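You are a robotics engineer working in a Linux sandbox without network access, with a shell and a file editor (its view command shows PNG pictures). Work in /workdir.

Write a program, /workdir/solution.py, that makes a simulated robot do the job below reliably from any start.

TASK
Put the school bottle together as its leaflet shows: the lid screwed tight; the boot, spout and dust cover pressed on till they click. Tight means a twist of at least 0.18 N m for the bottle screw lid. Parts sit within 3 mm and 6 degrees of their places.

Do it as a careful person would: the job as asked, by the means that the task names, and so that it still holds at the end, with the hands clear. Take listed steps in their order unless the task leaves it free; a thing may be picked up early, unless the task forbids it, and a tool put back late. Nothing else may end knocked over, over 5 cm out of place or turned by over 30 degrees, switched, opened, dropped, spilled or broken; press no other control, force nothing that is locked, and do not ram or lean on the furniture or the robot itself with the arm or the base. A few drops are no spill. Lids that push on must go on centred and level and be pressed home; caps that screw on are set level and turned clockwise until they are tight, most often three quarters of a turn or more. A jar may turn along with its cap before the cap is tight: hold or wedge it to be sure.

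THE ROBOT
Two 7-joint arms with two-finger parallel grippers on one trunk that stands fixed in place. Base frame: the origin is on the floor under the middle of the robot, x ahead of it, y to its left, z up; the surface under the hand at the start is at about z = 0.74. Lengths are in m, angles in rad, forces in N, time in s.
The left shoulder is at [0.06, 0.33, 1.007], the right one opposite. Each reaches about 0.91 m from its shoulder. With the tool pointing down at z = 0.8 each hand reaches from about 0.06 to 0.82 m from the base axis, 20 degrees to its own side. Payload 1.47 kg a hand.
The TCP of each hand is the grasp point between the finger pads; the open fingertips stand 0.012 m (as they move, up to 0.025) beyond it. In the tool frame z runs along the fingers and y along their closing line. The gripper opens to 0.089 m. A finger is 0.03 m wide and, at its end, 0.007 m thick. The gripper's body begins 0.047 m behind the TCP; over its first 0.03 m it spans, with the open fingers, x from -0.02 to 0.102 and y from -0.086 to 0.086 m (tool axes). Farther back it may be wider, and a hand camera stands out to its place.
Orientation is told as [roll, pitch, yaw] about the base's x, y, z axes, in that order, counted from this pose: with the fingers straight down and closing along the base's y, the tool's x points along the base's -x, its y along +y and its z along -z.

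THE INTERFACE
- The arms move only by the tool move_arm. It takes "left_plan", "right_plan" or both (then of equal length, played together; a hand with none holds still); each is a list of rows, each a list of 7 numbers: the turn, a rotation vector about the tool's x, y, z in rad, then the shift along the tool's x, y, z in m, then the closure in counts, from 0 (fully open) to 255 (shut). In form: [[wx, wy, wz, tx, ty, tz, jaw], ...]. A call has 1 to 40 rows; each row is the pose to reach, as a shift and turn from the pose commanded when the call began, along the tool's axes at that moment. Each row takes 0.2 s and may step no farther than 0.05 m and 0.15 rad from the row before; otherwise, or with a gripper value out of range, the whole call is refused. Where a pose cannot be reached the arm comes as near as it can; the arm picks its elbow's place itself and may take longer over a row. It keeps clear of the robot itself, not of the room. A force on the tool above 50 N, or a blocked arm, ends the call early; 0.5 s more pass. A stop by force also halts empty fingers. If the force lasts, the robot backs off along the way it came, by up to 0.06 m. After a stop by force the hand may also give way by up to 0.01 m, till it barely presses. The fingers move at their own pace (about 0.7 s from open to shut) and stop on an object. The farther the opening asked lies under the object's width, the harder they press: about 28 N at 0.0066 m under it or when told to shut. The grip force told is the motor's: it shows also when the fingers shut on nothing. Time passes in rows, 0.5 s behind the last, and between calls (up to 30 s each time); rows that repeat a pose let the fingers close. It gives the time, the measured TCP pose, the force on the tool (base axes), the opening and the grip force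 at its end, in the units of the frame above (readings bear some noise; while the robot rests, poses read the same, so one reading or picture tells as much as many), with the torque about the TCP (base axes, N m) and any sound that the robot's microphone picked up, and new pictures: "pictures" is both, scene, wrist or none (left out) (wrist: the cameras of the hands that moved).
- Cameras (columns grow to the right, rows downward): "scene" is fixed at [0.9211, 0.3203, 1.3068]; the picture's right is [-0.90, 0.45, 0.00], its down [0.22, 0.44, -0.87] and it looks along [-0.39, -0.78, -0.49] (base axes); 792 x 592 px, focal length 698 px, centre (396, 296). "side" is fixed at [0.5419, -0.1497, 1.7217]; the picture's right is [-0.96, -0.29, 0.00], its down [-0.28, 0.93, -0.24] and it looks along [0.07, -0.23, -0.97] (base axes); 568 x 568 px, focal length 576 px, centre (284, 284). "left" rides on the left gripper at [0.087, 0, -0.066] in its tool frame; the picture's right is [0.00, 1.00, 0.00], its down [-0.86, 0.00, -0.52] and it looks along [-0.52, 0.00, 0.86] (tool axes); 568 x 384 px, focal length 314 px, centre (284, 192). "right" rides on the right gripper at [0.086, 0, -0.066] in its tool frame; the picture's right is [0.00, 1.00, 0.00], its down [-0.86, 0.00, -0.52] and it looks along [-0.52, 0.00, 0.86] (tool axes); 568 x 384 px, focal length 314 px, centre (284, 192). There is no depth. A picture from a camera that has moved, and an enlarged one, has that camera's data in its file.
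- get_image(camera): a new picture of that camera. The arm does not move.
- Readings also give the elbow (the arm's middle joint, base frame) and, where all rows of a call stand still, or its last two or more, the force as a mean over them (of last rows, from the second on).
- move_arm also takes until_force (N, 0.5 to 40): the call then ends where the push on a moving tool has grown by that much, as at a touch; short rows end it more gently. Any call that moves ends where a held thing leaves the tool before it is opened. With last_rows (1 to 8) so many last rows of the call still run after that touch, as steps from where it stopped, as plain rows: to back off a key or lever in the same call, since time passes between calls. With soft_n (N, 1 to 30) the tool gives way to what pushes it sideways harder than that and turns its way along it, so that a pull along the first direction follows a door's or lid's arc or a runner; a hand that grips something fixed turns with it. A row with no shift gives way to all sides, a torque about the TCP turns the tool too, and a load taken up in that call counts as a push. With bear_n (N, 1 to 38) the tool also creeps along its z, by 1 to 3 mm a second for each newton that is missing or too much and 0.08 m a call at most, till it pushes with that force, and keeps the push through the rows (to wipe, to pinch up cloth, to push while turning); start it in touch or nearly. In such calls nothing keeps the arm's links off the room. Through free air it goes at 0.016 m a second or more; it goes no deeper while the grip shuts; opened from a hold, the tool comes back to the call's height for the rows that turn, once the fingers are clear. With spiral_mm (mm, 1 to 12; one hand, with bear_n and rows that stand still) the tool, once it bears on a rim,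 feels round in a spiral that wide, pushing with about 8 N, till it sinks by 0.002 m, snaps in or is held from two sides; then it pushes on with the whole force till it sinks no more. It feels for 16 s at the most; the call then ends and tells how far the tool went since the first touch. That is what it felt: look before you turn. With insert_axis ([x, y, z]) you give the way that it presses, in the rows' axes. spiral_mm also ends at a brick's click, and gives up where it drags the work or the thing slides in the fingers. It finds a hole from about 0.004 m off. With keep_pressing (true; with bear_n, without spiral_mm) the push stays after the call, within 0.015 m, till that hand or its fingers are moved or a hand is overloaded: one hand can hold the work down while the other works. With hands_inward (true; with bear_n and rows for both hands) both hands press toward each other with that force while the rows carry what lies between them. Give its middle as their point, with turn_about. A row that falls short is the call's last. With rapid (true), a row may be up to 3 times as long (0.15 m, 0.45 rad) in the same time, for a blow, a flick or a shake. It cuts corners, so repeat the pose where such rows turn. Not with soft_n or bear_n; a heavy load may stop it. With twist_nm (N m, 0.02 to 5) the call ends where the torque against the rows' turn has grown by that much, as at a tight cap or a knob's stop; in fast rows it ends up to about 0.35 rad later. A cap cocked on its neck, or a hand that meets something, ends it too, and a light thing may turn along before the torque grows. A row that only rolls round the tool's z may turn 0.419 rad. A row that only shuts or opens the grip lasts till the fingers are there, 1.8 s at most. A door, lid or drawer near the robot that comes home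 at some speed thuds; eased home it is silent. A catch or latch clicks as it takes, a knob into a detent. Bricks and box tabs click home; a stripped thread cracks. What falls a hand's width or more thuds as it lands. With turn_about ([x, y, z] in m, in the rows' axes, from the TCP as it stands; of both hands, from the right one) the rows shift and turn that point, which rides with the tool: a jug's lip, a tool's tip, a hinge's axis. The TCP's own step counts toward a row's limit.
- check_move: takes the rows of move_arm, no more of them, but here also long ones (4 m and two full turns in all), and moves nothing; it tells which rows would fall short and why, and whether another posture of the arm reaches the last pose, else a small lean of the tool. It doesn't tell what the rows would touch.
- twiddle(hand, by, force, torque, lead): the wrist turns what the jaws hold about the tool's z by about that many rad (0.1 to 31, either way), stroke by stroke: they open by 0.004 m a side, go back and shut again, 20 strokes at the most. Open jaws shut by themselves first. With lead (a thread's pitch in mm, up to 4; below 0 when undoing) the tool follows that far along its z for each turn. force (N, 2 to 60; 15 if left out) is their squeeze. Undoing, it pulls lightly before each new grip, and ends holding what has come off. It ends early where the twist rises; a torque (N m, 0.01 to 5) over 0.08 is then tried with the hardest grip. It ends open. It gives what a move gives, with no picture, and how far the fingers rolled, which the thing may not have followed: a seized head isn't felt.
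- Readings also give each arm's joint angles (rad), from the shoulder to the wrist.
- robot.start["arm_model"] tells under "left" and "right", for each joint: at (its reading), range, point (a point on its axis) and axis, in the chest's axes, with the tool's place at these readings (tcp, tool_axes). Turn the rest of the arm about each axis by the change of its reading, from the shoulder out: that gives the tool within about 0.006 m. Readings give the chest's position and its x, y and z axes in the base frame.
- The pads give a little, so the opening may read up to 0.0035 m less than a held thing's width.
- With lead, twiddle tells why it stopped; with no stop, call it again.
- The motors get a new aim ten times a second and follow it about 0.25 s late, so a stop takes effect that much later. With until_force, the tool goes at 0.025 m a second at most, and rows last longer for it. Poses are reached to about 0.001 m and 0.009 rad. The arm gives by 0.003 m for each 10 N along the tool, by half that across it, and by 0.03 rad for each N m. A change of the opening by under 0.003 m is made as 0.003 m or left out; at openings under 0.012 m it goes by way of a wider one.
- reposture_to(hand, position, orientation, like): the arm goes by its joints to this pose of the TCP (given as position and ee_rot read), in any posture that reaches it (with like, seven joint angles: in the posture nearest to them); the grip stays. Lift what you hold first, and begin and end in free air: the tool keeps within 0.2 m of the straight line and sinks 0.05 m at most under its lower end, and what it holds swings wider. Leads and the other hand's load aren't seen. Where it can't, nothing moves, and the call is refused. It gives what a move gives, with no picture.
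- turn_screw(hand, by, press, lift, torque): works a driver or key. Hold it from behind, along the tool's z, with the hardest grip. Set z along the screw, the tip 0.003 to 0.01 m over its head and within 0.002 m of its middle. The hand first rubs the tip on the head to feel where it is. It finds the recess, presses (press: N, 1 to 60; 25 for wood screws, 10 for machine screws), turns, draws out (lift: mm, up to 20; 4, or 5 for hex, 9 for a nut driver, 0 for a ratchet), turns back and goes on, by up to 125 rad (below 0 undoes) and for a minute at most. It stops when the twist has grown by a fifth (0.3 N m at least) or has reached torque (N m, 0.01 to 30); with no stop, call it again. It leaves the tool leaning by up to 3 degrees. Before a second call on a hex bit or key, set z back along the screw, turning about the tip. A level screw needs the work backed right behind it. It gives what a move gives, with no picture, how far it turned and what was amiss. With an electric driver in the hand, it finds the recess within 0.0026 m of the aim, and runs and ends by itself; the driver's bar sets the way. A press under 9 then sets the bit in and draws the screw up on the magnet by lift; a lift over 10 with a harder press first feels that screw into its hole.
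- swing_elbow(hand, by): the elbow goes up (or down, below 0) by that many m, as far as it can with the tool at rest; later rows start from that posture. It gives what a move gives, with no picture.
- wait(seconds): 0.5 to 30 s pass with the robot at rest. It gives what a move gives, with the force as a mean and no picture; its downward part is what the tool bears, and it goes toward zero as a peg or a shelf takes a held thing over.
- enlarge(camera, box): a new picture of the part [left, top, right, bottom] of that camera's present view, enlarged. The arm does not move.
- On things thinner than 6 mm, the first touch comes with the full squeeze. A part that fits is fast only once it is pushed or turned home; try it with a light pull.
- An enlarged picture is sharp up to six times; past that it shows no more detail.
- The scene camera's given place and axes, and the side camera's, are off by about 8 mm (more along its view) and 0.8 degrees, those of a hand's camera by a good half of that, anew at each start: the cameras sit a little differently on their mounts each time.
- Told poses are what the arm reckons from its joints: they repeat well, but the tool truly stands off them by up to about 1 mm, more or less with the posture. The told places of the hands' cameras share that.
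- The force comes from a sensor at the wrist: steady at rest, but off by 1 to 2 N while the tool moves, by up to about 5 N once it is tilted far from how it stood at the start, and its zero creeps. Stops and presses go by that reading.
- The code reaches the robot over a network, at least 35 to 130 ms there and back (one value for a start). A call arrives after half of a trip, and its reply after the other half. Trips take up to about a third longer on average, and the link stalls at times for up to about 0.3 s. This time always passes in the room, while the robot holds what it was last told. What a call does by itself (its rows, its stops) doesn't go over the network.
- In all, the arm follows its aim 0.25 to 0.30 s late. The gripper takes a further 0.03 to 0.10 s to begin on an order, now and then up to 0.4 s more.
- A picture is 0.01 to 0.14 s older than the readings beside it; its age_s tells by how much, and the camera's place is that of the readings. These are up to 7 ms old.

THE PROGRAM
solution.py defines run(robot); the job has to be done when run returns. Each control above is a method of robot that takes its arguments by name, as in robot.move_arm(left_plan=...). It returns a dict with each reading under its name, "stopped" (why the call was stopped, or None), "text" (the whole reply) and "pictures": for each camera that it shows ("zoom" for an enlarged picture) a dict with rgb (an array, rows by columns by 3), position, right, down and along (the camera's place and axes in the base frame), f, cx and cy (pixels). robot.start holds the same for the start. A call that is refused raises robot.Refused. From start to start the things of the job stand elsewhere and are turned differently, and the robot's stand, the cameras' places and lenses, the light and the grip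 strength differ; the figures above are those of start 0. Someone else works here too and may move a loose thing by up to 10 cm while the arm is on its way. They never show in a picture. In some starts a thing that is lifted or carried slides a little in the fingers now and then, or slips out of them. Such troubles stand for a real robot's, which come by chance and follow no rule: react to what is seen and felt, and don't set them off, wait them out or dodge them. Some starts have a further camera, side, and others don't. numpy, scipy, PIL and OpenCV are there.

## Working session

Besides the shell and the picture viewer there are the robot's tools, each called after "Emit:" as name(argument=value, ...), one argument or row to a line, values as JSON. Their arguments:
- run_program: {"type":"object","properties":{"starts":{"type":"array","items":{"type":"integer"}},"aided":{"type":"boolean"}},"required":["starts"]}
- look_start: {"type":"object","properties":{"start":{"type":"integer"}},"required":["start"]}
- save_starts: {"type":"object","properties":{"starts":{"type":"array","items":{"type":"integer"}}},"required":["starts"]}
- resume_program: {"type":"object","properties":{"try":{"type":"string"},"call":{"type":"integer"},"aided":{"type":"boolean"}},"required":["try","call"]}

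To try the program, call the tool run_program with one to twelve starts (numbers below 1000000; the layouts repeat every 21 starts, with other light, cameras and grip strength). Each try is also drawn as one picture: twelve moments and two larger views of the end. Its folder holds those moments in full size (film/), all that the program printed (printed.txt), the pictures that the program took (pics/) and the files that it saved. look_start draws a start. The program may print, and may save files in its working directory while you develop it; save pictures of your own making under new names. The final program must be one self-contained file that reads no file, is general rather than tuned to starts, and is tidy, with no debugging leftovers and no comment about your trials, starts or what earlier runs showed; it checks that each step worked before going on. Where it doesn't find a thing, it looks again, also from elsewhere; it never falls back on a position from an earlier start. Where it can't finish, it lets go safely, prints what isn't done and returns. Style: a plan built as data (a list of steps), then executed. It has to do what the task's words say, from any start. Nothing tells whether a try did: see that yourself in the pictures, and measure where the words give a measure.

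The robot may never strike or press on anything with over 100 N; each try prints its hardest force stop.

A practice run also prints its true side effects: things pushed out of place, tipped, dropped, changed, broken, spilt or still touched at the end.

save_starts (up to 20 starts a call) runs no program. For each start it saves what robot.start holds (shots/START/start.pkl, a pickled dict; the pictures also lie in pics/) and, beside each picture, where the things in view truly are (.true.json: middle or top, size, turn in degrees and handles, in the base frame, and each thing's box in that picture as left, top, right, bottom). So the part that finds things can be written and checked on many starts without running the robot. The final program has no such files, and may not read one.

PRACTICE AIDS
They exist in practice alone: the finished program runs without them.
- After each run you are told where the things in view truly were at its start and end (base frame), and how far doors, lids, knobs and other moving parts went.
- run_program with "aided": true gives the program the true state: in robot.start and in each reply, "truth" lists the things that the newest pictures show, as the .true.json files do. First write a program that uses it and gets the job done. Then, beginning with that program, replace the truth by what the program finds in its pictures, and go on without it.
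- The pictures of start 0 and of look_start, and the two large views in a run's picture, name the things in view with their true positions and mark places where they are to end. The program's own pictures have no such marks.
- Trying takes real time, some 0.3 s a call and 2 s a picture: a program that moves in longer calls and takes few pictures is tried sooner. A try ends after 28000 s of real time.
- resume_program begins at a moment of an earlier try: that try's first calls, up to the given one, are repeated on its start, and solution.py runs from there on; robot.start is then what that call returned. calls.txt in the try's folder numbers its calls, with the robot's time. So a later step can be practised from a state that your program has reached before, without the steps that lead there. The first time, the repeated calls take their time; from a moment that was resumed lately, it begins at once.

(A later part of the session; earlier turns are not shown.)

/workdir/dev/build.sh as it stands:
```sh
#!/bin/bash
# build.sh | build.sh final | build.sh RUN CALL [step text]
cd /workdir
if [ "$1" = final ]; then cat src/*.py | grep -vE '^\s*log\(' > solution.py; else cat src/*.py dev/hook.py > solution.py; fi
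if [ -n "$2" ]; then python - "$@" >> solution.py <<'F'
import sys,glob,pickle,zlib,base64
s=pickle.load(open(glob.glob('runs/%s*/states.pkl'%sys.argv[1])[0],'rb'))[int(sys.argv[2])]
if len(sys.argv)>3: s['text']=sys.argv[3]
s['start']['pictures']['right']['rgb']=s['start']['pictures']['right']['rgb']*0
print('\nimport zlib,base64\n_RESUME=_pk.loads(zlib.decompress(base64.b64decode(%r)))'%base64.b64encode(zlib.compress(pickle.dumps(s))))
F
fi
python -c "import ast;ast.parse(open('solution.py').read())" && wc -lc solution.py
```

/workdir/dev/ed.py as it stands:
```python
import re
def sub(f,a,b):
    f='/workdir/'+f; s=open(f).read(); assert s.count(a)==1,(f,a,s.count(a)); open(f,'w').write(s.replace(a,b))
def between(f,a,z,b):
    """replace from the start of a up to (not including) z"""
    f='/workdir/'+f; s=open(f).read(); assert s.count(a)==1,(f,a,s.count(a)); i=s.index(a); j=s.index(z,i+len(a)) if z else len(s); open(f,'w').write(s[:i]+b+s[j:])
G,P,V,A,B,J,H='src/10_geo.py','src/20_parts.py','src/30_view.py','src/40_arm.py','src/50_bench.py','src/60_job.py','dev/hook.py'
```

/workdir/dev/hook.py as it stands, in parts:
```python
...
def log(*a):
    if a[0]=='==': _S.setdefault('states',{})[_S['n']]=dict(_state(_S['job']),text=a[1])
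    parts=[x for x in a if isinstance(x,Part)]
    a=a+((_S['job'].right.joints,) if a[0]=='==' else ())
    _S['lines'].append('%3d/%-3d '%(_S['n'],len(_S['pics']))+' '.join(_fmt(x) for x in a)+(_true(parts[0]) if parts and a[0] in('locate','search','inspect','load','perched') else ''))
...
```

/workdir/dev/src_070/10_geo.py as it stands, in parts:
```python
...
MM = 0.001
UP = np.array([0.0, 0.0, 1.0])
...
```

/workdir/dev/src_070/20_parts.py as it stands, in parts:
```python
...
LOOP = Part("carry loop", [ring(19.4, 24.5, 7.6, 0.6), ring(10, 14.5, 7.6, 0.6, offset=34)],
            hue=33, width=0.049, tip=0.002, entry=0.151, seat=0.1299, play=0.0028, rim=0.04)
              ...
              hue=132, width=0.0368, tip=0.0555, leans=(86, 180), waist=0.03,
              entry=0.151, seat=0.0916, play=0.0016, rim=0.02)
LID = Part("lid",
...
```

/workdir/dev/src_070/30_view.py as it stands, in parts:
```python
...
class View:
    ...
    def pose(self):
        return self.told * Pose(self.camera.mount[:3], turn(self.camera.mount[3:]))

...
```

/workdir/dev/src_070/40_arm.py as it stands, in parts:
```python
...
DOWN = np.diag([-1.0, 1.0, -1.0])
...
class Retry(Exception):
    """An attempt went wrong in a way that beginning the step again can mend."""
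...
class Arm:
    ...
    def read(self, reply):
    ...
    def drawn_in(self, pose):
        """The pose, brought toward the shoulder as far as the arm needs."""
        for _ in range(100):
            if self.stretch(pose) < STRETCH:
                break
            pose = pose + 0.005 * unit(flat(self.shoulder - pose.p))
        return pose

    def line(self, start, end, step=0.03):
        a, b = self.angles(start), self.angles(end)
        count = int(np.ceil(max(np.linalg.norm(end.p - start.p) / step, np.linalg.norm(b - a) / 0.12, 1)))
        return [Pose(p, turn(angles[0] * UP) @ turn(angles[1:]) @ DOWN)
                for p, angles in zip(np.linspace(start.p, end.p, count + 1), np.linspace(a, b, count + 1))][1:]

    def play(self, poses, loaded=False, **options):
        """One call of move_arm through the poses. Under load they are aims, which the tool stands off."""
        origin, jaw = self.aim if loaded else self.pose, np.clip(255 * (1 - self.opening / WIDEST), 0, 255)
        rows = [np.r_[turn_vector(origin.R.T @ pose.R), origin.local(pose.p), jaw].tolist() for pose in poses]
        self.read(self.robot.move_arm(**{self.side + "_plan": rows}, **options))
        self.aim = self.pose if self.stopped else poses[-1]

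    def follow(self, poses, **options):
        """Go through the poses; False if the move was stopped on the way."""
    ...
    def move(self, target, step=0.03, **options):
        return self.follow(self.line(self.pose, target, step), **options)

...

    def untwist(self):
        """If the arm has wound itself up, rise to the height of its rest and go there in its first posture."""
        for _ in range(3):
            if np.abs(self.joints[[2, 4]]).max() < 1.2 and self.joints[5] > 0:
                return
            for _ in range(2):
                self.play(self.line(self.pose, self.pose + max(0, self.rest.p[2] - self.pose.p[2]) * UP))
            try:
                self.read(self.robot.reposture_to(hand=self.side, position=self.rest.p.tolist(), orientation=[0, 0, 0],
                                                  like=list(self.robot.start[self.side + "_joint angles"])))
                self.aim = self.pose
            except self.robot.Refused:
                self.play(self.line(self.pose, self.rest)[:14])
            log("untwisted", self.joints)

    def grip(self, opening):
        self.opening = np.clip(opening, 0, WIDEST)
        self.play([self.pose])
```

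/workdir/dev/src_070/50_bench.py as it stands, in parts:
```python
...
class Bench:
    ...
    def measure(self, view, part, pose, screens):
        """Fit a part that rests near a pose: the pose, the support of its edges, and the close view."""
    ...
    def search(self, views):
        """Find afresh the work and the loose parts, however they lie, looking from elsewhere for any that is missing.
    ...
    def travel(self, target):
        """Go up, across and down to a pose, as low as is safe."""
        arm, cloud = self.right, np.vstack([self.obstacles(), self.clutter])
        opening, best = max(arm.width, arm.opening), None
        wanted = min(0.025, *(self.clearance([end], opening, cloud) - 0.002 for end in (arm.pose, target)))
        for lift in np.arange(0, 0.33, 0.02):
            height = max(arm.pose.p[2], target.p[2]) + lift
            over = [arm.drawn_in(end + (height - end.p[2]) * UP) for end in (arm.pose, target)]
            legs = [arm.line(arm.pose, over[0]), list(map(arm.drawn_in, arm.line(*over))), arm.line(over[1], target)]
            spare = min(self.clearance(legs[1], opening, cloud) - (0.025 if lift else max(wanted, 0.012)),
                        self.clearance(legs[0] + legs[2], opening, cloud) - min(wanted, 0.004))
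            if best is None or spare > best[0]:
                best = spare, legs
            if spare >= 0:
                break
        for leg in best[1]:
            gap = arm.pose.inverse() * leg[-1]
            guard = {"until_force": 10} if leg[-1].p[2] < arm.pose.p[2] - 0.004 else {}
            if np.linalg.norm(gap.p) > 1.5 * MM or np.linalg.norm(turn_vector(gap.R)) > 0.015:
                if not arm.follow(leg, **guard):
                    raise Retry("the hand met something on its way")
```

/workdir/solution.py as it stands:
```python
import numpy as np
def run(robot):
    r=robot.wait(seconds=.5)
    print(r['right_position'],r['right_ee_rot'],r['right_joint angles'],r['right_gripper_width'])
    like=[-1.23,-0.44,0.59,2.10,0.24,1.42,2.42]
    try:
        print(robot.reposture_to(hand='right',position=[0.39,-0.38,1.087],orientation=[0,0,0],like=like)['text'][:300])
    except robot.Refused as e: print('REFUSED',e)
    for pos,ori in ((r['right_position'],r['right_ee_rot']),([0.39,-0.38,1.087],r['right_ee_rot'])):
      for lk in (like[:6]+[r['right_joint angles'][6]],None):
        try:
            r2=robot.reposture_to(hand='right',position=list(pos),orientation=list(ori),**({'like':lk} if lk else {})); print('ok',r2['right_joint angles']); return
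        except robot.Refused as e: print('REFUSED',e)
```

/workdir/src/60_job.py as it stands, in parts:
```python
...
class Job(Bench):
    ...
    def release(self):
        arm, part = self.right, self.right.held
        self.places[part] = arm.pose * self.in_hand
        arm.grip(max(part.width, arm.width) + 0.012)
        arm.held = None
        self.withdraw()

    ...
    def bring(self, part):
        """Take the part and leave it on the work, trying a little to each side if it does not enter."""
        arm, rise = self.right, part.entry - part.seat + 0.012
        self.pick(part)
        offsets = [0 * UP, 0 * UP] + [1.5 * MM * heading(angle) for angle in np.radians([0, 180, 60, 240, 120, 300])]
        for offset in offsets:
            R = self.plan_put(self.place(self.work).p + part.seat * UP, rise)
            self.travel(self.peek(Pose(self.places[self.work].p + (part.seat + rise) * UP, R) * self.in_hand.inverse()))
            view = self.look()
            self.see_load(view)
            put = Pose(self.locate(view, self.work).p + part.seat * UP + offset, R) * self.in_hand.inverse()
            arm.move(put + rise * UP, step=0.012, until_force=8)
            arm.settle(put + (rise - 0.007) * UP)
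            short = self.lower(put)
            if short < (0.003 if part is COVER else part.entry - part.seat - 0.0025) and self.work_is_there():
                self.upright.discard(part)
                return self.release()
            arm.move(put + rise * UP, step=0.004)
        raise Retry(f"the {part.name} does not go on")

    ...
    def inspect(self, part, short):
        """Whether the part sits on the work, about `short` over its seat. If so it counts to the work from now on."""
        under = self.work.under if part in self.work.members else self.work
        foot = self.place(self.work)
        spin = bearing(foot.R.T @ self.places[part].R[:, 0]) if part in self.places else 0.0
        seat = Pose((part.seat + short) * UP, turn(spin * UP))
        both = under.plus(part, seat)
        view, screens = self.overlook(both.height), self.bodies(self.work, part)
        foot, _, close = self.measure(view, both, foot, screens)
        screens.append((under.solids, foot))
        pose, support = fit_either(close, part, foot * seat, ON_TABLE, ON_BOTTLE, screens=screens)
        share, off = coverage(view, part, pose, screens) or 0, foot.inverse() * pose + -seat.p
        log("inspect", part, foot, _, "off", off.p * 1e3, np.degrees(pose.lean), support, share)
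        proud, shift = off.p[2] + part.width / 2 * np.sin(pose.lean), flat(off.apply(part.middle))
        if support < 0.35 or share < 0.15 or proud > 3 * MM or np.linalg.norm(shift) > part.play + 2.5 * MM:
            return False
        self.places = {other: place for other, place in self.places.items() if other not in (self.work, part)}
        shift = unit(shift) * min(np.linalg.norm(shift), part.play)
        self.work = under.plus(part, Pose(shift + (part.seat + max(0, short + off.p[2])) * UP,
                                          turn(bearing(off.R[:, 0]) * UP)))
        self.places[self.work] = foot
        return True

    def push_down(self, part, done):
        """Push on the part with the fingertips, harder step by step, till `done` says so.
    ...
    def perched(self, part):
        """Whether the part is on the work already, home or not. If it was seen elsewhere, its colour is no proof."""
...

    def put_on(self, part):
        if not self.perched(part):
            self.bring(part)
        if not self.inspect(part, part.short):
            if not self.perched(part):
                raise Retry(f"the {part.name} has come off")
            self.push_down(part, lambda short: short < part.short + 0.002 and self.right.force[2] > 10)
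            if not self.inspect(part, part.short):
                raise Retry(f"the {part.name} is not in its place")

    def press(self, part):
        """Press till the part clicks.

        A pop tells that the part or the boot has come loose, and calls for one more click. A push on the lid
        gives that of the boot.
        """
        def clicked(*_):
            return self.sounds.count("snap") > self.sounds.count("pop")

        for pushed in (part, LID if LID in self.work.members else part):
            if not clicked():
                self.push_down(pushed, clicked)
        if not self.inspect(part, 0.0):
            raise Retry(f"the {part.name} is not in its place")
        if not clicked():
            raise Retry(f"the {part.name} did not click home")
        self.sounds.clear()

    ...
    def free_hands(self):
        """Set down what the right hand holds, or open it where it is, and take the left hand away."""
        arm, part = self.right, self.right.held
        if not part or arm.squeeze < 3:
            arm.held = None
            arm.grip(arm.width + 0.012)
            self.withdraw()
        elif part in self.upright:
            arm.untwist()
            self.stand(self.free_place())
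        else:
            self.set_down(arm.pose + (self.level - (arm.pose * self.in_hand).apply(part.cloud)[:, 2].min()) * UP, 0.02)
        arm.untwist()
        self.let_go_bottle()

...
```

Emit:
resume_program(
  try="073_start50009",
  call=278,
)

```text
start 50009: the program ran to its end; ended at 409 s after 3 calls; force stops 0; side effects: kid lid is still touched; picture: runs/074_start50009/film.png
truly, at the start (base frame, m): bottle boot middle [0.626, -0.382, 0.755], turned -126.0 degrees; grip band middle [0.625, -0.564, 0.751], turned -64.0 degrees; carry loop middle [0.43, -0.38, 0.744], turned -137.0 degrees; fruit basket insert middle [0.777, -0.405, 0.771], turned -72.0 degrees; school bottle middle [0.764, -0.208, 0.813], turned -154.0 degrees; bottle screw lid middle [0.667, -0.461, 0.755], turned -125.0 degrees; drinking spout middle [0.781, -0.289, 0.752], turned -113.0 degrees; dust cover middle [0.71, -0.325, 0.757], turned -122.0 degrees; green felt marker middle [0.302, -0.588, 0.748], turned -41.0 degrees; pink felt marker middle [0.338, -0.624, 0.748], turned -48.0 degrees; red felt marker middle [0.383, -0.668, 0.748], turned -43.0 degrees; blue felt marker middle [0.419, -0.705, 0.748], turned -49.0 degrees; yellow marker cap middle [0.238, -0.691, 0.759], turned -45.0 degrees; purple marker cap middle [0.194, -0.648, 0.759], turned -45.0 degrees; pink marker cap middle [0.198, -0.731, 0.759], turned -45.0 degrees; red marker cap middle [0.154, -0.687, 0.759], turned -45.0 degrees
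truly, at the end (base frame, m): bottle boot middle [0.57, -0.31, 0.755], turned -134.0 degrees; grip band middle [0.571, -0.31, 0.825], turned -39.0 degrees; carry loop middle [0.562, -0.318, 0.873], turned -136.0 degrees; fruit basket insert middle [0.571, -0.31, 0.913], turned -60.0 degrees; school bottle middle [0.57, -0.31, 0.818], turned -162.0 degrees; bottle screw lid middle [0.592, -0.328, 1.075], turned -115.0 degrees; drinking spout middle [0.781, -0.289, 0.752], turned -113.0 degrees; dust cover middle [0.71, -0.325, 0.757], turned -122.0 degrees; packed supply bin middle [0.673, 0.43, 0.906], turned -51.0 degrees; backpack middle [0.632, 0.379, 0.796], turned 135.0 degrees
[0.5901, -0.326, 1.0863] [-0.003, 0.007, -0.665] [-1.016, 0.613, 1.494, 1.424, -0.609, 1.653, -2.07] 0.0476
REFUSED it found no way there; nothing moved
ok [-0.859, 0.335, 1.073, 1.456, -0.29, 1.525, -2.276]
```

```bash
cd /workdir; python - <<'F'
import glob,re,collections,numpy as np
I=collections.defaultdict(list)
for f in sorted(glob.glob('runs/0[3-7]*/log.txt')):
    L=open(f).read().split('\n')
    for i,l in enumerate(L):
        m=re.search(r'inspect (.*?) \[.*?\] (\S+) off \[(.*?)\] (\S+) (\S+) (\S+)',l)
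        if m: I[m[1]].append((round(float(m[5])/max(float(m[2]),.01),2),float(m[5]),float(m[2]),'==' in L[i+1],f[5:-8].replace('_start','/')))
for k,v in I.items():
    v.sort(); print(k,'ACCEPTED',[x[:3]+x[4:] for x in v if x[3]][:7]); print('    rejected',[x[:3]+x[4:] for x in v if not x[3]][-8:])
F
```

```text
bottle ACCEPTED [(0.88, 0.58, 0.66, '066/0'), (0.92, 0.58, 0.63, '070/0'), (0.92, 0.79, 0.86, '032/5'), (0.95, 0.83, 0.87, '071/305'), (0.96, 0.53, 0.55, '068/0'), (0.96, 0.87, 0.91, '043/1012'), (0.96, 0.89, 0.93, '041/164')]
    rejected [(0.98, 0.93, 0.95, '059/7741'), (1.0, 0.59, 0.59, '069/0'), (1.0, 0.92, 0.92, '042/164'), (1.19, 0.68, 0.57, '069/0')]
grip band ACCEPTED [(0.85, 0.67, 0.79, '061/0'), (0.89, 0.77, 0.87, '041/170'), (0.91, 0.79, 0.87, '032/8'), (0.94, 0.8, 0.85, '065/101'), (0.95, 0.83, 0.87, '057/14408'), (0.97, 0.77, 0.79, '057/8852'), (0.99, 0.78, 0.79, '041/172')]
    rejected []
carry loop ACCEPTED [(0.6, 0.53, 0.88, '032/10'), (0.61, 0.48, 0.79, '033/15'), (0.62, 0.54, 0.87, '041/113'), (0.63, 0.54, 0.86, '032/5'), (0.67, 0.56, 0.84, '065/101'), (0.69, 0.6, 0.87, '071/306'), (0.7, 0.64, 0.91, '057/11074')]
    rejected [(0.43, 0.26, 0.61, '068/0'), (0.45, 0.25, 0.56, '068/0'), (0.46, 0.26, 0.57, '068/0'), (0.46, 0.27, 0.59, '068/0'), (0.48, 0.29, 0.6, '068/0'), (0.5, 0.29, 0.58, '068/0'), (0.72, 0.63, 0.87, '041/113'), (1.02, 0.67, 0.66, '033/15')]
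fruit basket ACCEPTED [(0.48, 0.4, 0.84, '073/50009'), (0.88, 0.58, 0.66, '067/0'), (0.91, 0.58, 0.64, '070/0'), (0.96, 0.89, 0.93, '043/1009'), (0.98, 0.88, 0.9, '032/40'), (0.99, 0.92, 0.93, '057/8852'), (0.99, 0.95, 0.96, '033/13')]
    rejected [(0.26, 0.23, 0.89, '033/12'), (0.32, 0.24, 0.75, '071/302'), (0.33, 0.27, 0.82, '043/1011'), (0.34, 0.3, 0.88, '041/195')]
lid ACCEPTED [(0.83, 0.54, 0.65, '070/0'), (0.95, 0.8, 0.84, '033/18'), (0.97, 0.75, 0.77, '061/0'), (1.02, 0.83, 0.81, '043/1017'), (1.03, 0.89, 0.86, '033/13'), (1.05, 0.85, 0.81, '057/8852'), (1.05, 0.87, 0.83, '032/5')]
    rejected []
spout ACCEPTED [(0.76, 0.44, 0.58, '070/0'), (0.78, 0.49, 0.63, '070/0'), (1.0, 0.76, 0.76, '061/0'), (1.05, 0.98, 0.93, '033/13'), (1.08, 0.83, 0.77, '061/0'), (1.08, 0.99, 0.92, '033/17'), (1.08, 1.0, 0.93, '033/17')]
    rejected []
dust cover ACCEPTED [(0.88, 0.52, 0.59, '070/0'), (0.92, 0.67, 0.73, '041/120'), (0.96, 0.72, 0.75, '061/0'), (0.97, 0.74, 0.76, '061/0'), (0.99, 0.75, 0.76, '033/15'), (0.99, 0.78, 0.79, '041/150'), (1.02, 0.53, 0.52, '070/0')]
    rejected [(1.4, 0.98, 0.7, '050/1010'), (1.45, 0.93, 0.64, '052/1016'), (1.46, 0.79, 0.54, '033/14'), (1.46, 0.95, 0.65, '050/1010'), (1.56, 0.98, 0.63, '050/1010'), (1.59, 0.97, 0.61, '050/1010'), (1.66, 0.93, 0.56, '050/1010'), (1.79, 0.95, 0.53, '050/1010')]
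```

```bash
cd /workdir/dev && python - <<'F'
from ed import *
sub(J,'''        """Take the part and leave it on the work, trying a little to each side if it does not enter."""
''','''        """Take the part and leave it on the work, trying a little to each side if it does not enter.

        Returns whether it went down to near its seat; one that fits tightly may stick on the way.
        """
''')
sub(J,'''                self.upright.discard(part)
                return self.release()
''','''                self.upright.discard(part)
                self.release()
                return short < part.short + 0.009
''')
between(J,'    def put_on(self, part):','    def press(self, part):','''    def put_on(self, part):
        near_seat = self.perched(part) or self.bring(part)
        if near_seat and self.inspect(part, part.short):
            return
        if not self.perched(part):
            raise Retry(f"the {part.name} has come off")
        self.push_down(part, lambda short: short < part.short + 0.002 and self.right.force[2] > 10)
        if not self.inspect(part, part.short):
            raise Retry(f"the {part.name} is not in its place")

''')
sub(J,'''        foot, _, close = self.measure(view, both, foot, screens)
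''','''        foot, usual, close = self.measure(view, both, foot, screens)
''')
sub(J,'''        log("inspect", part, foot, _, "off"''','''        log("inspect", part, foot, usual, "off"''')
sub(J,'''        if support < 0.35 or share < 0.15 or proud > 3 * MM or np.linalg.norm(shift) > part.play + 2.5 * MM:
''','''        seen = support > max(0.35, 0 if part is LOOP else 0.65 * usual) and share > 0.15
        if not seen or proud > 3 * MM or np.linalg.norm(shift) > part.play + 2.5 * MM:
''')
sub(J,'''        elif part in self.upright:
            arm.untwist()
''','''        elif part in self.upright:
            arm.move(arm.drawn_in(arm.pose + 0.06 * UP))
            arm.untwist()
''')
sub(B,'''                if not arm.follow(leg, **guard):
''','''                if not arm.follow(leg, **guard):
                    self.clutter = np.vstack([self.clutter, arm.pose.p + 0.03 * arm.pose.axis])
''')
between(A,'    def untwist(self):','    def grip(self, opening):','''    def reposture(self, pose, like):
        """Go by the joints to a pose, in the posture nearest to `like`; False if the robot finds no way."""
        orientation = Rotation.from_matrix(pose.R @ DOWN).as_euler("xyz")
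        try:
            self.read(self.robot.reposture_to(hand=self.side, position=pose.p.tolist(),
                                              orientation=orientation.tolist(), like=like))
        except self.robot.Refused:
            return False
        self.aim = self.pose
        return True

    def untwist(self):
        """If the arm has wound itself up, rise and take up its first posture: at its rest, or else where it is."""
        first = list(self.robot.start[self.side + "_joint angles"])
        for _ in range(3):
            if np.abs(self.joints[[2, 4]]).max() < 1.2 and self.joints[5] > 0:
                return
            for _ in range(2):
                self.play(self.line(self.pose, self.pose + max(0, self.rest.p[2] - self.pose.p[2]) * UP))
            if not (self.reposture(self.rest, first) or self.reposture(self.pose, first[:6] + [float(self.joints[6])])):
                self.play(self.line(self.pose, self.rest)[:14])
            log("untwisted", self.joints)

''')
F
cd /workdir; for r in 033_start12 071_start302 043_start1011 041_start195; do echo $r; awk '/== hang the fruit/{f=1} /== set the lid/{f=0} f' runs/$r/log.txt | grep "press" | awk '{print $(NF-1)}' | tr -d ']' | tr '\n' ' '; echo; done; grep -h "untwisted" runs/0[4-7]*/log.txt | awk '{gsub(/\[|\]/,""); if ($(NF-4)>1.2||$(NF-4)<-1.2) print}' | head -20; dev/build.sh 073_start50009 187
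```

```text
033_start12
0.0 -0.5 -1.4 -0.9 -0.5 -0.8 -0.7 0.4 0.3 0.5 0.2 0.1 0.3 0.6 0.5 0.00 -0.10 0.10 0.00 0.10 0.20 0.00 0.50 -0.2 -1.4 -1.0 
071_start302
4.0 9.1 12.6 16.2 16.5 16.8 17.0 16.9 16.8 16.3 16.4 16.9 16.5 16.4 0.10 0.10 0.10 0.30 0.30 0.10 0.20 0.10 2.70 7.7 11.5 
043_start1011
3.00 7.8 10.2 15.8 15.9 15.9 16.3 16.3 15.8 15.6 15.7 16.4 16.1 15.8 -0.30 -0.10 0.00 -0.10 0.00 -0.10 -0.10 1.50 5.7 8.5 11.9 
041_start195
-0.4 -0.7 0.2 -0.6 0.3 -0.1 -0.1 0.1 0.4 -0.7 -0.20 -0.10 0.10 -0.30 -0.10 -0.20 -0.30 -0.10 -0.3 -0.4 -0.4 
279/68  untwisted -1.67 0.19 1.76 1.72 -0.18 1.46 -0.68
282/68  untwisted -2.20 0.37 2.31 1.93 -0.27 1.46 1.04
285/68  untwisted -2.56 0.51 2.61 2.10 -0.25 1.50 2.67
369/86  untwisted -1.31 0.52 1.67 1.61 -0.47 1.66 -0.41
372/86  untwisted -2.10 0.44 2.25 1.94 -0.30 1.46 1.10
375/86  untwisted -2.56 0.52 2.62 2.11 -0.26 1.49 2.68
489/110 untwisted -1.06 0.52 1.54 1.50 -0.62 1.85 -0.36
492/110 untwisted -1.95 0.38 2.07 1.83 -0.22 1.58 1.05
495/110 untwisted -2.54 0.54 2.59 2.12 -0.26 1.47 2.68
  1833 300149 solution.py
```

Emit:
resume_program(
  try="073_start50009",
  call=187,
)

```text
start 50009: the program ran to its end; ended at 799 s after 297 calls; force stops 0; side effects: none; picture: runs/075_start50009/film.png
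truly, at the start (base frame, m): bottle boot middle [0.626, -0.382, 0.755], turned -126.0 degrees; grip band middle [0.625, -0.564, 0.751], turned -64.0 degrees; carry loop middle [0.43, -0.38, 0.744], turned -137.0 degrees; fruit basket insert middle [0.777, -0.405, 0.771], turned -72.0 degrees; school bottle middle [0.764, -0.208, 0.813], turned -154.0 degrees; bottle screw lid middle [0.667, -0.461, 0.755], turned -125.0 degrees; drinking spout middle [0.781, -0.289, 0.752], turned -113.0 degrees; dust cover middle [0.71, -0.325, 0.757], turned -122.0 degrees; green felt marker middle [0.302, -0.588, 0.748], turned -41.0 degrees; pink felt marker middle [0.338, -0.624, 0.748], turned -48.0 degrees; red felt marker middle [0.383, -0.668, 0.748], turned -43.0 degrees; blue felt marker middle [0.419, -0.705, 0.748], turned -49.0 degrees; yellow marker cap middle [0.238, -0.691, 0.759], turned -45.0 degrees; purple marker cap middle [0.194, -0.648, 0.759], turned -45.0 degrees; pink marker cap middle [0.198, -0.731, 0.759], turned -45.0 degrees; red marker cap middle [0.154, -0.687, 0.759], turned -45.0 degrees
truly, at the end (base frame, m): bottle boot middle [0.571, -0.31, 0.755], turned -135.0 degrees; grip band middle [0.57, -0.31, 0.825], turned -40.0 degrees; carry loop middle [0.562, -0.317, 0.873], turned -142.0 degrees; fruit basket insert middle [0.572, -0.309, 0.862], turned -61.0 degrees; school bottle middle [0.571, -0.31, 0.818], turned -163.0 degrees; bottle screw lid middle [0.571, -0.31, 0.895], turned -113.0 degrees; drinking spout middle [0.571, -0.31, 0.914], turned -114.0 degrees; dust cover middle [0.571, -0.31, 0.914], turned -120.0 degrees; green felt marker middle [0.302, -0.588, 0.748], turned -41.0 degrees; packed supply bin middle [0.673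, 0.43, 0.906], turned -51.0 degrees; pink felt marker middle [0.338, -0.624, 0.748], turned -48.0 degrees; red felt marker middle [0.383, -0.668, 0.748], turned -43.0 degrees; backpack middle [0.632, 0.379, 0.796], turned 135.0 degrees
done
```

```bash
cd /workdir; awk '/== hang the fruit/{f=1} /== set the lid/{f=0} f' runs/075_start50009/log.txt | cut -c1-140 | tail -n 40; cat src/*.py | grep -vE '^\s*log\(' > solution.py; cat >> solution.py <<'F'

def run(robot):
    r=robot.wait(seconds=.5)
    robot.start={**robot.start,'pictures':{'right':robot.get_image(camera='right')['pictures']['right']},'right_joint angles':[-1.23,-0.44,0.59,2.10,0.24,1.42,2.42],
      'chest position':[0,0,1.0068],'arm_model':{s:{'point':[0,[0.06,y,0]]} for s,y in (('left',.33),('right',-.33))}}
    arm=Arm(robot,'right',[]); arm.opening=0.036
    print(arm.joints,arm.pose.p,arm.pose.R[:,0]); arm.untwist(); print(arm.joints,arm.pose.p,arm.pose.R[:,0],arm.squeeze)
F
```

```text
 12/4   locate fruit basket [776.9 -404.8 739.7] 0.52 0.95
 14/4   closed fruit basket 0.0367 27.90 [0.30 0.50 -0.30] [-0.51 1.21 1.01 0.94 -1.07 1.31 -2.01]
 21/6     either [0.19 0.11 0.00] [-0.17 0.00 0.02] 0.98 [-0.05 0.12 0.34] [-0.18 0.05 0.03] 0.98
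 21/6   load fruit basket 0.98 0.56
 22/7   locate assembled bottle [570.5 -310.1 739.7] 0.62 0.82
 27/7   lowered fruit basket [-0.1 -0.2 56.1] [0.10 0.10 0.20] 0.0367
 28/7     pushed [0.3 -0.0 56.2] [-0.9 -0.4 5.8]
 29/7     pushed [-0.1 -0.1 56.1] [0.0 -0.1 8.7]
 30/7     pushed [0.6 0.6 55.8] [-1.0 -0.8 12.1]
 31/7     pushed [0.7 0.9 55.1] [0.4 0.3 14.5]
 32/7     pushed [0.8 1.6 53.0] [0.7 0.7 15.4]
 35/8   there assembled bottle 0.68
 41/9   perched fruit basket 0.69 False
 44/11  locate assembled bottle [570.3 -309.6 739.7] 0.61 0.83
 50/11    press [0.4 0.3 54.3] [0.3 -0.6 4.9] 0.0195
 51/11    press [-0.2 0.1 54.2] [0.7 -0.1 8.1] 0.0195
 52/11    press [-0.1 -0.2 53.9] [-0.8 -1.2 11.3] 0.0199
 53/11    press [0.6 -0.1 53.2] [-1.8 -2.3 14.7] 0.0199
 54/11    press [0.5 0.2 51.0] [-1.7 -1.6 15.5] 0.0199
 55/11    press [0.1 0.5 49.0] [-1.0 -1.8 15.7] 0.0199
 56/11    press [0.6 0.5 46.7] [-0.9 -0.4 15.6] 0.0199
 57/11    press [0.2 0.0 44.0] [0.3 0.7 15.2] 0.0199
 58/11    press [-0.1 0.2 41.0] [0.1 0.5 15.1] 0.0199
 59/11    press [0.1 0.0 38.9] [0.2 1.2 15.3] 0.0199
 60/11    press [-0.5 0.0 36.3] [0.1 0.7 14.5] 0.0199
 61/11    press [0.2 -0.3 34.2] [0.2 0.8 15.0] 0.0199
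 62/11    press [0.1 -0.3 32.0] [0.4 0.7 15.1] 0.0199
 63/11    press [-2.0 -1.1 19.0] [0.00 0.40 -0.50] 0.0195
 64/11    press [0.5 -0.8 17.2] [0.20 0.50 -0.60] 0.0195
 65/11    press [-0.5 0.5 14.2] [0.20 0.20 -0.40] 0.0195
 66/11    press [0.3 -0.8 12.4] [0.30 0.60 -0.50] 0.0195
 67/11    press [-0.6 0.2 9.7] [0.50 0.30 -0.50] 0.0195
 68/11    press [0.5 0.2 7.2] [0.30 0.50 -0.50] 0.0195
 69/11    press [0.3 0.0 4.7] [0.50 0.50 -0.30] 0.0195
 70/11    press [-0.73 0.54 1.98] [0.60 0.50 -0.20] 0.0195
 71/11    press [0.17 -0.96 0.18] [0.40 0.60 -0.30] 0.0195
 72/11    press [0.97 -0.06 0.28] [-0.9 -0.4 6.1] 0.0195
 73/11    press [0.57 -0.36 0.18] [-1.7 -1.0 11.1] 0.0199
 79/13    either [0.29 0.60 -0.00] [0.00 0.00 0.00] 0.96 [1.23 0.50 -0.77] [0.26 -0.43 -0.00] 1.00
 79/13  inspect fruit basket [570.7 -309.4 739.7] 0.83 off [0.18 0.64 -0.00] 0.0127 0.96 0.84
```

Emit:
resume_program(
  try="073_start50009",
  call=278,
)

```text
start 50009: the program ran to its end; ended at 408 s after 2 calls; force stops 0; side effects: kid lid is still touched; picture: runs/076_start50009/film.png
truly, at the start (base frame, m): bottle boot middle [0.626, -0.382, 0.755], turned -126.0 degrees; grip band middle [0.625, -0.564, 0.751], turned -64.0 degrees; carry loop middle [0.43, -0.38, 0.744], turned -137.0 degrees; fruit basket insert middle [0.777, -0.405, 0.771], turned -72.0 degrees; school bottle middle [0.764, -0.208, 0.813], turned -154.0 degrees; bottle screw lid middle [0.667, -0.461, 0.755], turned -125.0 degrees; drinking spout middle [0.781, -0.289, 0.752], turned -113.0 degrees; dust cover middle [0.71, -0.325, 0.757], turned -122.0 degrees; green felt marker middle [0.302, -0.588, 0.748], turned -41.0 degrees; pink felt marker middle [0.338, -0.624, 0.748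], turned -48.0 degrees; red felt marker middle [0.383, -0.668, 0.748], turned -43.0 degrees; blue felt marker middle [0.419, -0.705, 0.748], turned -49.0 degrees; yellow marker cap middle [0.238, -0.691, 0.759], turned -45.0 degrees; purple marker cap middle [0.194, -0.648, 0.759], turned -45.0 degrees; pink marker cap middle [0.198, -0.731, 0.759], turned -45.0 degrees; red marker cap middle [0.154, -0.687, 0.759], turned -45.0 degrees
truly, at the end (base frame, m): bottle boot middle [0.57, -0.31, 0.755], turned -134.0 degrees; grip band middle [0.571, -0.31, 0.825], turned -39.0 degrees; carry loop middle [0.562, -0.318, 0.873], turned -136.0 degrees; fruit basket insert middle [0.571, -0.31, 0.913], turned -60.0 degrees; school bottle middle [0.57, -0.31, 0.818], turned -162.0 degrees; bottle screw lid middle [0.592, -0.328, 1.075], turned -116.0 degrees; drinking spout middle [0.781, -0.289, 0.752], turned -113.0 degrees; dust cover middle [0.71, -0.325, 0.757], turned -122.0 degrees; packed supply bin middle [0.673, 0.43, 0.906], turned -51.0 degrees; backpack middle [0.632, 0.379, 0.796], turned 135.0 degrees
[-1.23 -0.44  0.59  2.1   0.24  1.42  2.42] [ 0.59   -0.326   1.0863] [-0.78689751  0.61704401  0.00699994]
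[-1.23 -0.44  0.59  2.1   0.24  1.42  2.42] [ 0.59   -0.326   1.0863] [-0.78689751  0.61704401  0.00699994] 28.3
```

```bash
cd /workdir; sed -i "s/arm=Arm(robot,'right',\[\]); arm.opening=0.036/arm=Arm(robot,'right',[]); arm.opening=0.036; arm.read(r)/" solution.py; tail -n 3 solution.py
```

```text
      'chest position':[0,0,1.0068],'arm_model':{s:{'point':[0,[0.06,y,0]]} for s,y in (('left',.33),('right',-.33))}}
    arm=Arm(robot,'right',[]); arm.opening=0.036; arm.read(r)
    print(arm.joints,arm.pose.p,arm.pose.R[:,0]); arm.untwist(); print(arm.joints,arm.pose.p,arm.pose.R[:,0],arm.squeeze)
```

Emit:
resume_program(
  try="073_start50009",
  call=278,
)

```text
start 50009: the program ran to its end; ended at 411 s after 6 calls; force stops 0; side effects: kid lid is still touched; picture: runs/077_start50009/film.png
truly, at the start (base frame, m): bottle boot middle [0.626, -0.382, 0.755], turned -126.0 degrees; grip band middle [0.625, -0.564, 0.751], turned -64.0 degrees; carry loop middle [0.43, -0.38, 0.744], turned -137.0 degrees; fruit basket insert middle [0.777, -0.405, 0.771], turned -72.0 degrees; school bottle middle [0.764, -0.208, 0.813], turned -154.0 degrees; bottle screw lid middle [0.667, -0.461, 0.755], turned -125.0 degrees; drinking spout middle [0.781, -0.289, 0.752], turned -113.0 degrees; dust cover middle [0.71, -0.325, 0.757], turned -122.0 degrees; green felt marker middle [0.302, -0.588, 0.748], turned -41.0 degrees; pink felt marker middle [0.338, -0.624, 0.748], turned -48.0 degrees; red felt marker middle [0.383, -0.668, 0.748], turned -43.0 degrees; blue felt marker middle [0.419, -0.705, 0.748], turned -49.0 degrees; yellow marker cap middle [0.238, -0.691, 0.759], turned -45.0 degrees; purple marker cap middle [0.194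, -0.648, 0.759], turned -45.0 degrees; pink marker cap middle [0.198, -0.731, 0.759], turned -45.0 degrees; red marker cap middle [0.154, -0.687, 0.759], turned -45.0 degrees
truly, at the end (base frame, m): bottle boot middle [0.57, -0.31, 0.755], turned -134.0 degrees; grip band middle [0.571, -0.31, 0.825], turned -39.0 degrees; carry loop middle [0.562, -0.318, 0.873], turned -136.0 degrees; fruit basket insert middle [0.571, -0.31, 0.913], turned -60.0 degrees; school bottle middle [0.57, -0.31, 0.818], turned -162.0 degrees; bottle screw lid middle [0.592, -0.327, 1.076], turned -116.0 degrees; drinking spout middle [0.781, -0.289, 0.752], turned -113.0 degrees; dust cover middle [0.71, -0.325, 0.757], turned -122.0 degrees; packed supply bin middle [0.673, 0.43, 0.906], turned -51.0 degrees; backpack middle [0.632, 0.379, 0.796], turned 135.0 degrees
[-1.016  0.613  1.494  1.424 -0.609  1.653 -2.07 ] [ 0.5901 -0.326   1.0863] [-0.78689751  0.61704401  0.00699994]
[-0.841  0.333  1.054  1.447 -0.284  1.531 -2.274] [ 0.5906 -0.3259  1.0874] [-0.78566184  0.61861657  0.00699994] 28.2
```

```bash
cd /workdir; python - <<'F'
import glob,re,numpy as np
rows=[]
for f in sorted(glob.glob('runs/0[3-7]*/log.txt')):
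    L=open(f).read().split('\n')
    for i,l in enumerate(L):
        if 'lowered fruit' in l:
            z=[float(re.findall(r'\[(.*?)\]',l)[0].split()[2])];fs=[0]
            for k in L[i+1:]:
                if '!' in k: continue
                if 'pushed' not in k: break
                a=re.findall(r'\[(.*?)\]',k); fs.append(float(a[1].split()[2])); z.append(float(a[0].split()[2]))
            if z[0]>10: rows.append((z[0],max(fs),z[-1],f[5:-8]))
for r in sorted(rows,reverse=True): print(r)
F
```

```text
(60.0, 11.5, 5.6, '033_start17')
(57.0, 15.9, 56.4, '071_start302')
(56.7, 12.2, 6.7, '033_start15')
(56.7, 6.8, 6.6, '057_start14408')
(56.5, 16.0, 54.3, '043_start1011')
(56.5, 15.5, 45.3, '041_start195')
(56.5, 13.0, 6.1, '057_start13296')
(56.4, 12.9, 6.5, '065_start30003')
(56.4, 11.2, 6.3, '033_start18')
(56.3, 13.0, 6.5, '063_start30003')
(56.3, 10.5, 6.5, '071_start305')
(56.2, 14.9, 6.7, '071_start304')
(56.2, 13.8, 6.5, '041_start120')
(56.2, 13.4, 6.2, '041_start185')
(56.2, 11.5, 6.2, '043_start1015')
(56.2, 9.7, 1.35, '032_start8')
(56.1, 15.6, 55.3, '033_start12')
(56.1, 15.4, 53.0, '075_start50009')
(56.1, 14.4, 6.6, '057_start4417')
(56.1, 13.6, 6.2, '041_start161')
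(56.1, 11.2, 5.8, '057_start6630')
(56.0, 15.7, 48.7, '073_start50009')
(56.0, 14.6, 1.37, '032_start7')
(56.0, 10.5, 5.3, '041_start108')
(56.0, 9.1, 5.5, '043_start1020')
(55.8, 11.8, 5.2, '043_start1010')
(55.6, 11.0, 7.0, '041_start19')
(44.8, 4.6, 4.9, '041_start113')
(35.0, 3.4, 5.1, '057_start11074')
(33.5, 0.1, 6.1, '070_start0')
```

```bash
cd /workdir/dev && python - <<'F'
from ed import *
sub(P,"entry=0.151, seat=0.0916","entry=0.152, seat=0.0916")
F
cd /workdir; dev/build.sh final; awk 'length>120' solution.py | wc -l; cp solution.py dev/final_078.py; rm -rf dev/src_078; cp -r src dev/src_078
```

```text
 1735 86367 solution.py
0
```

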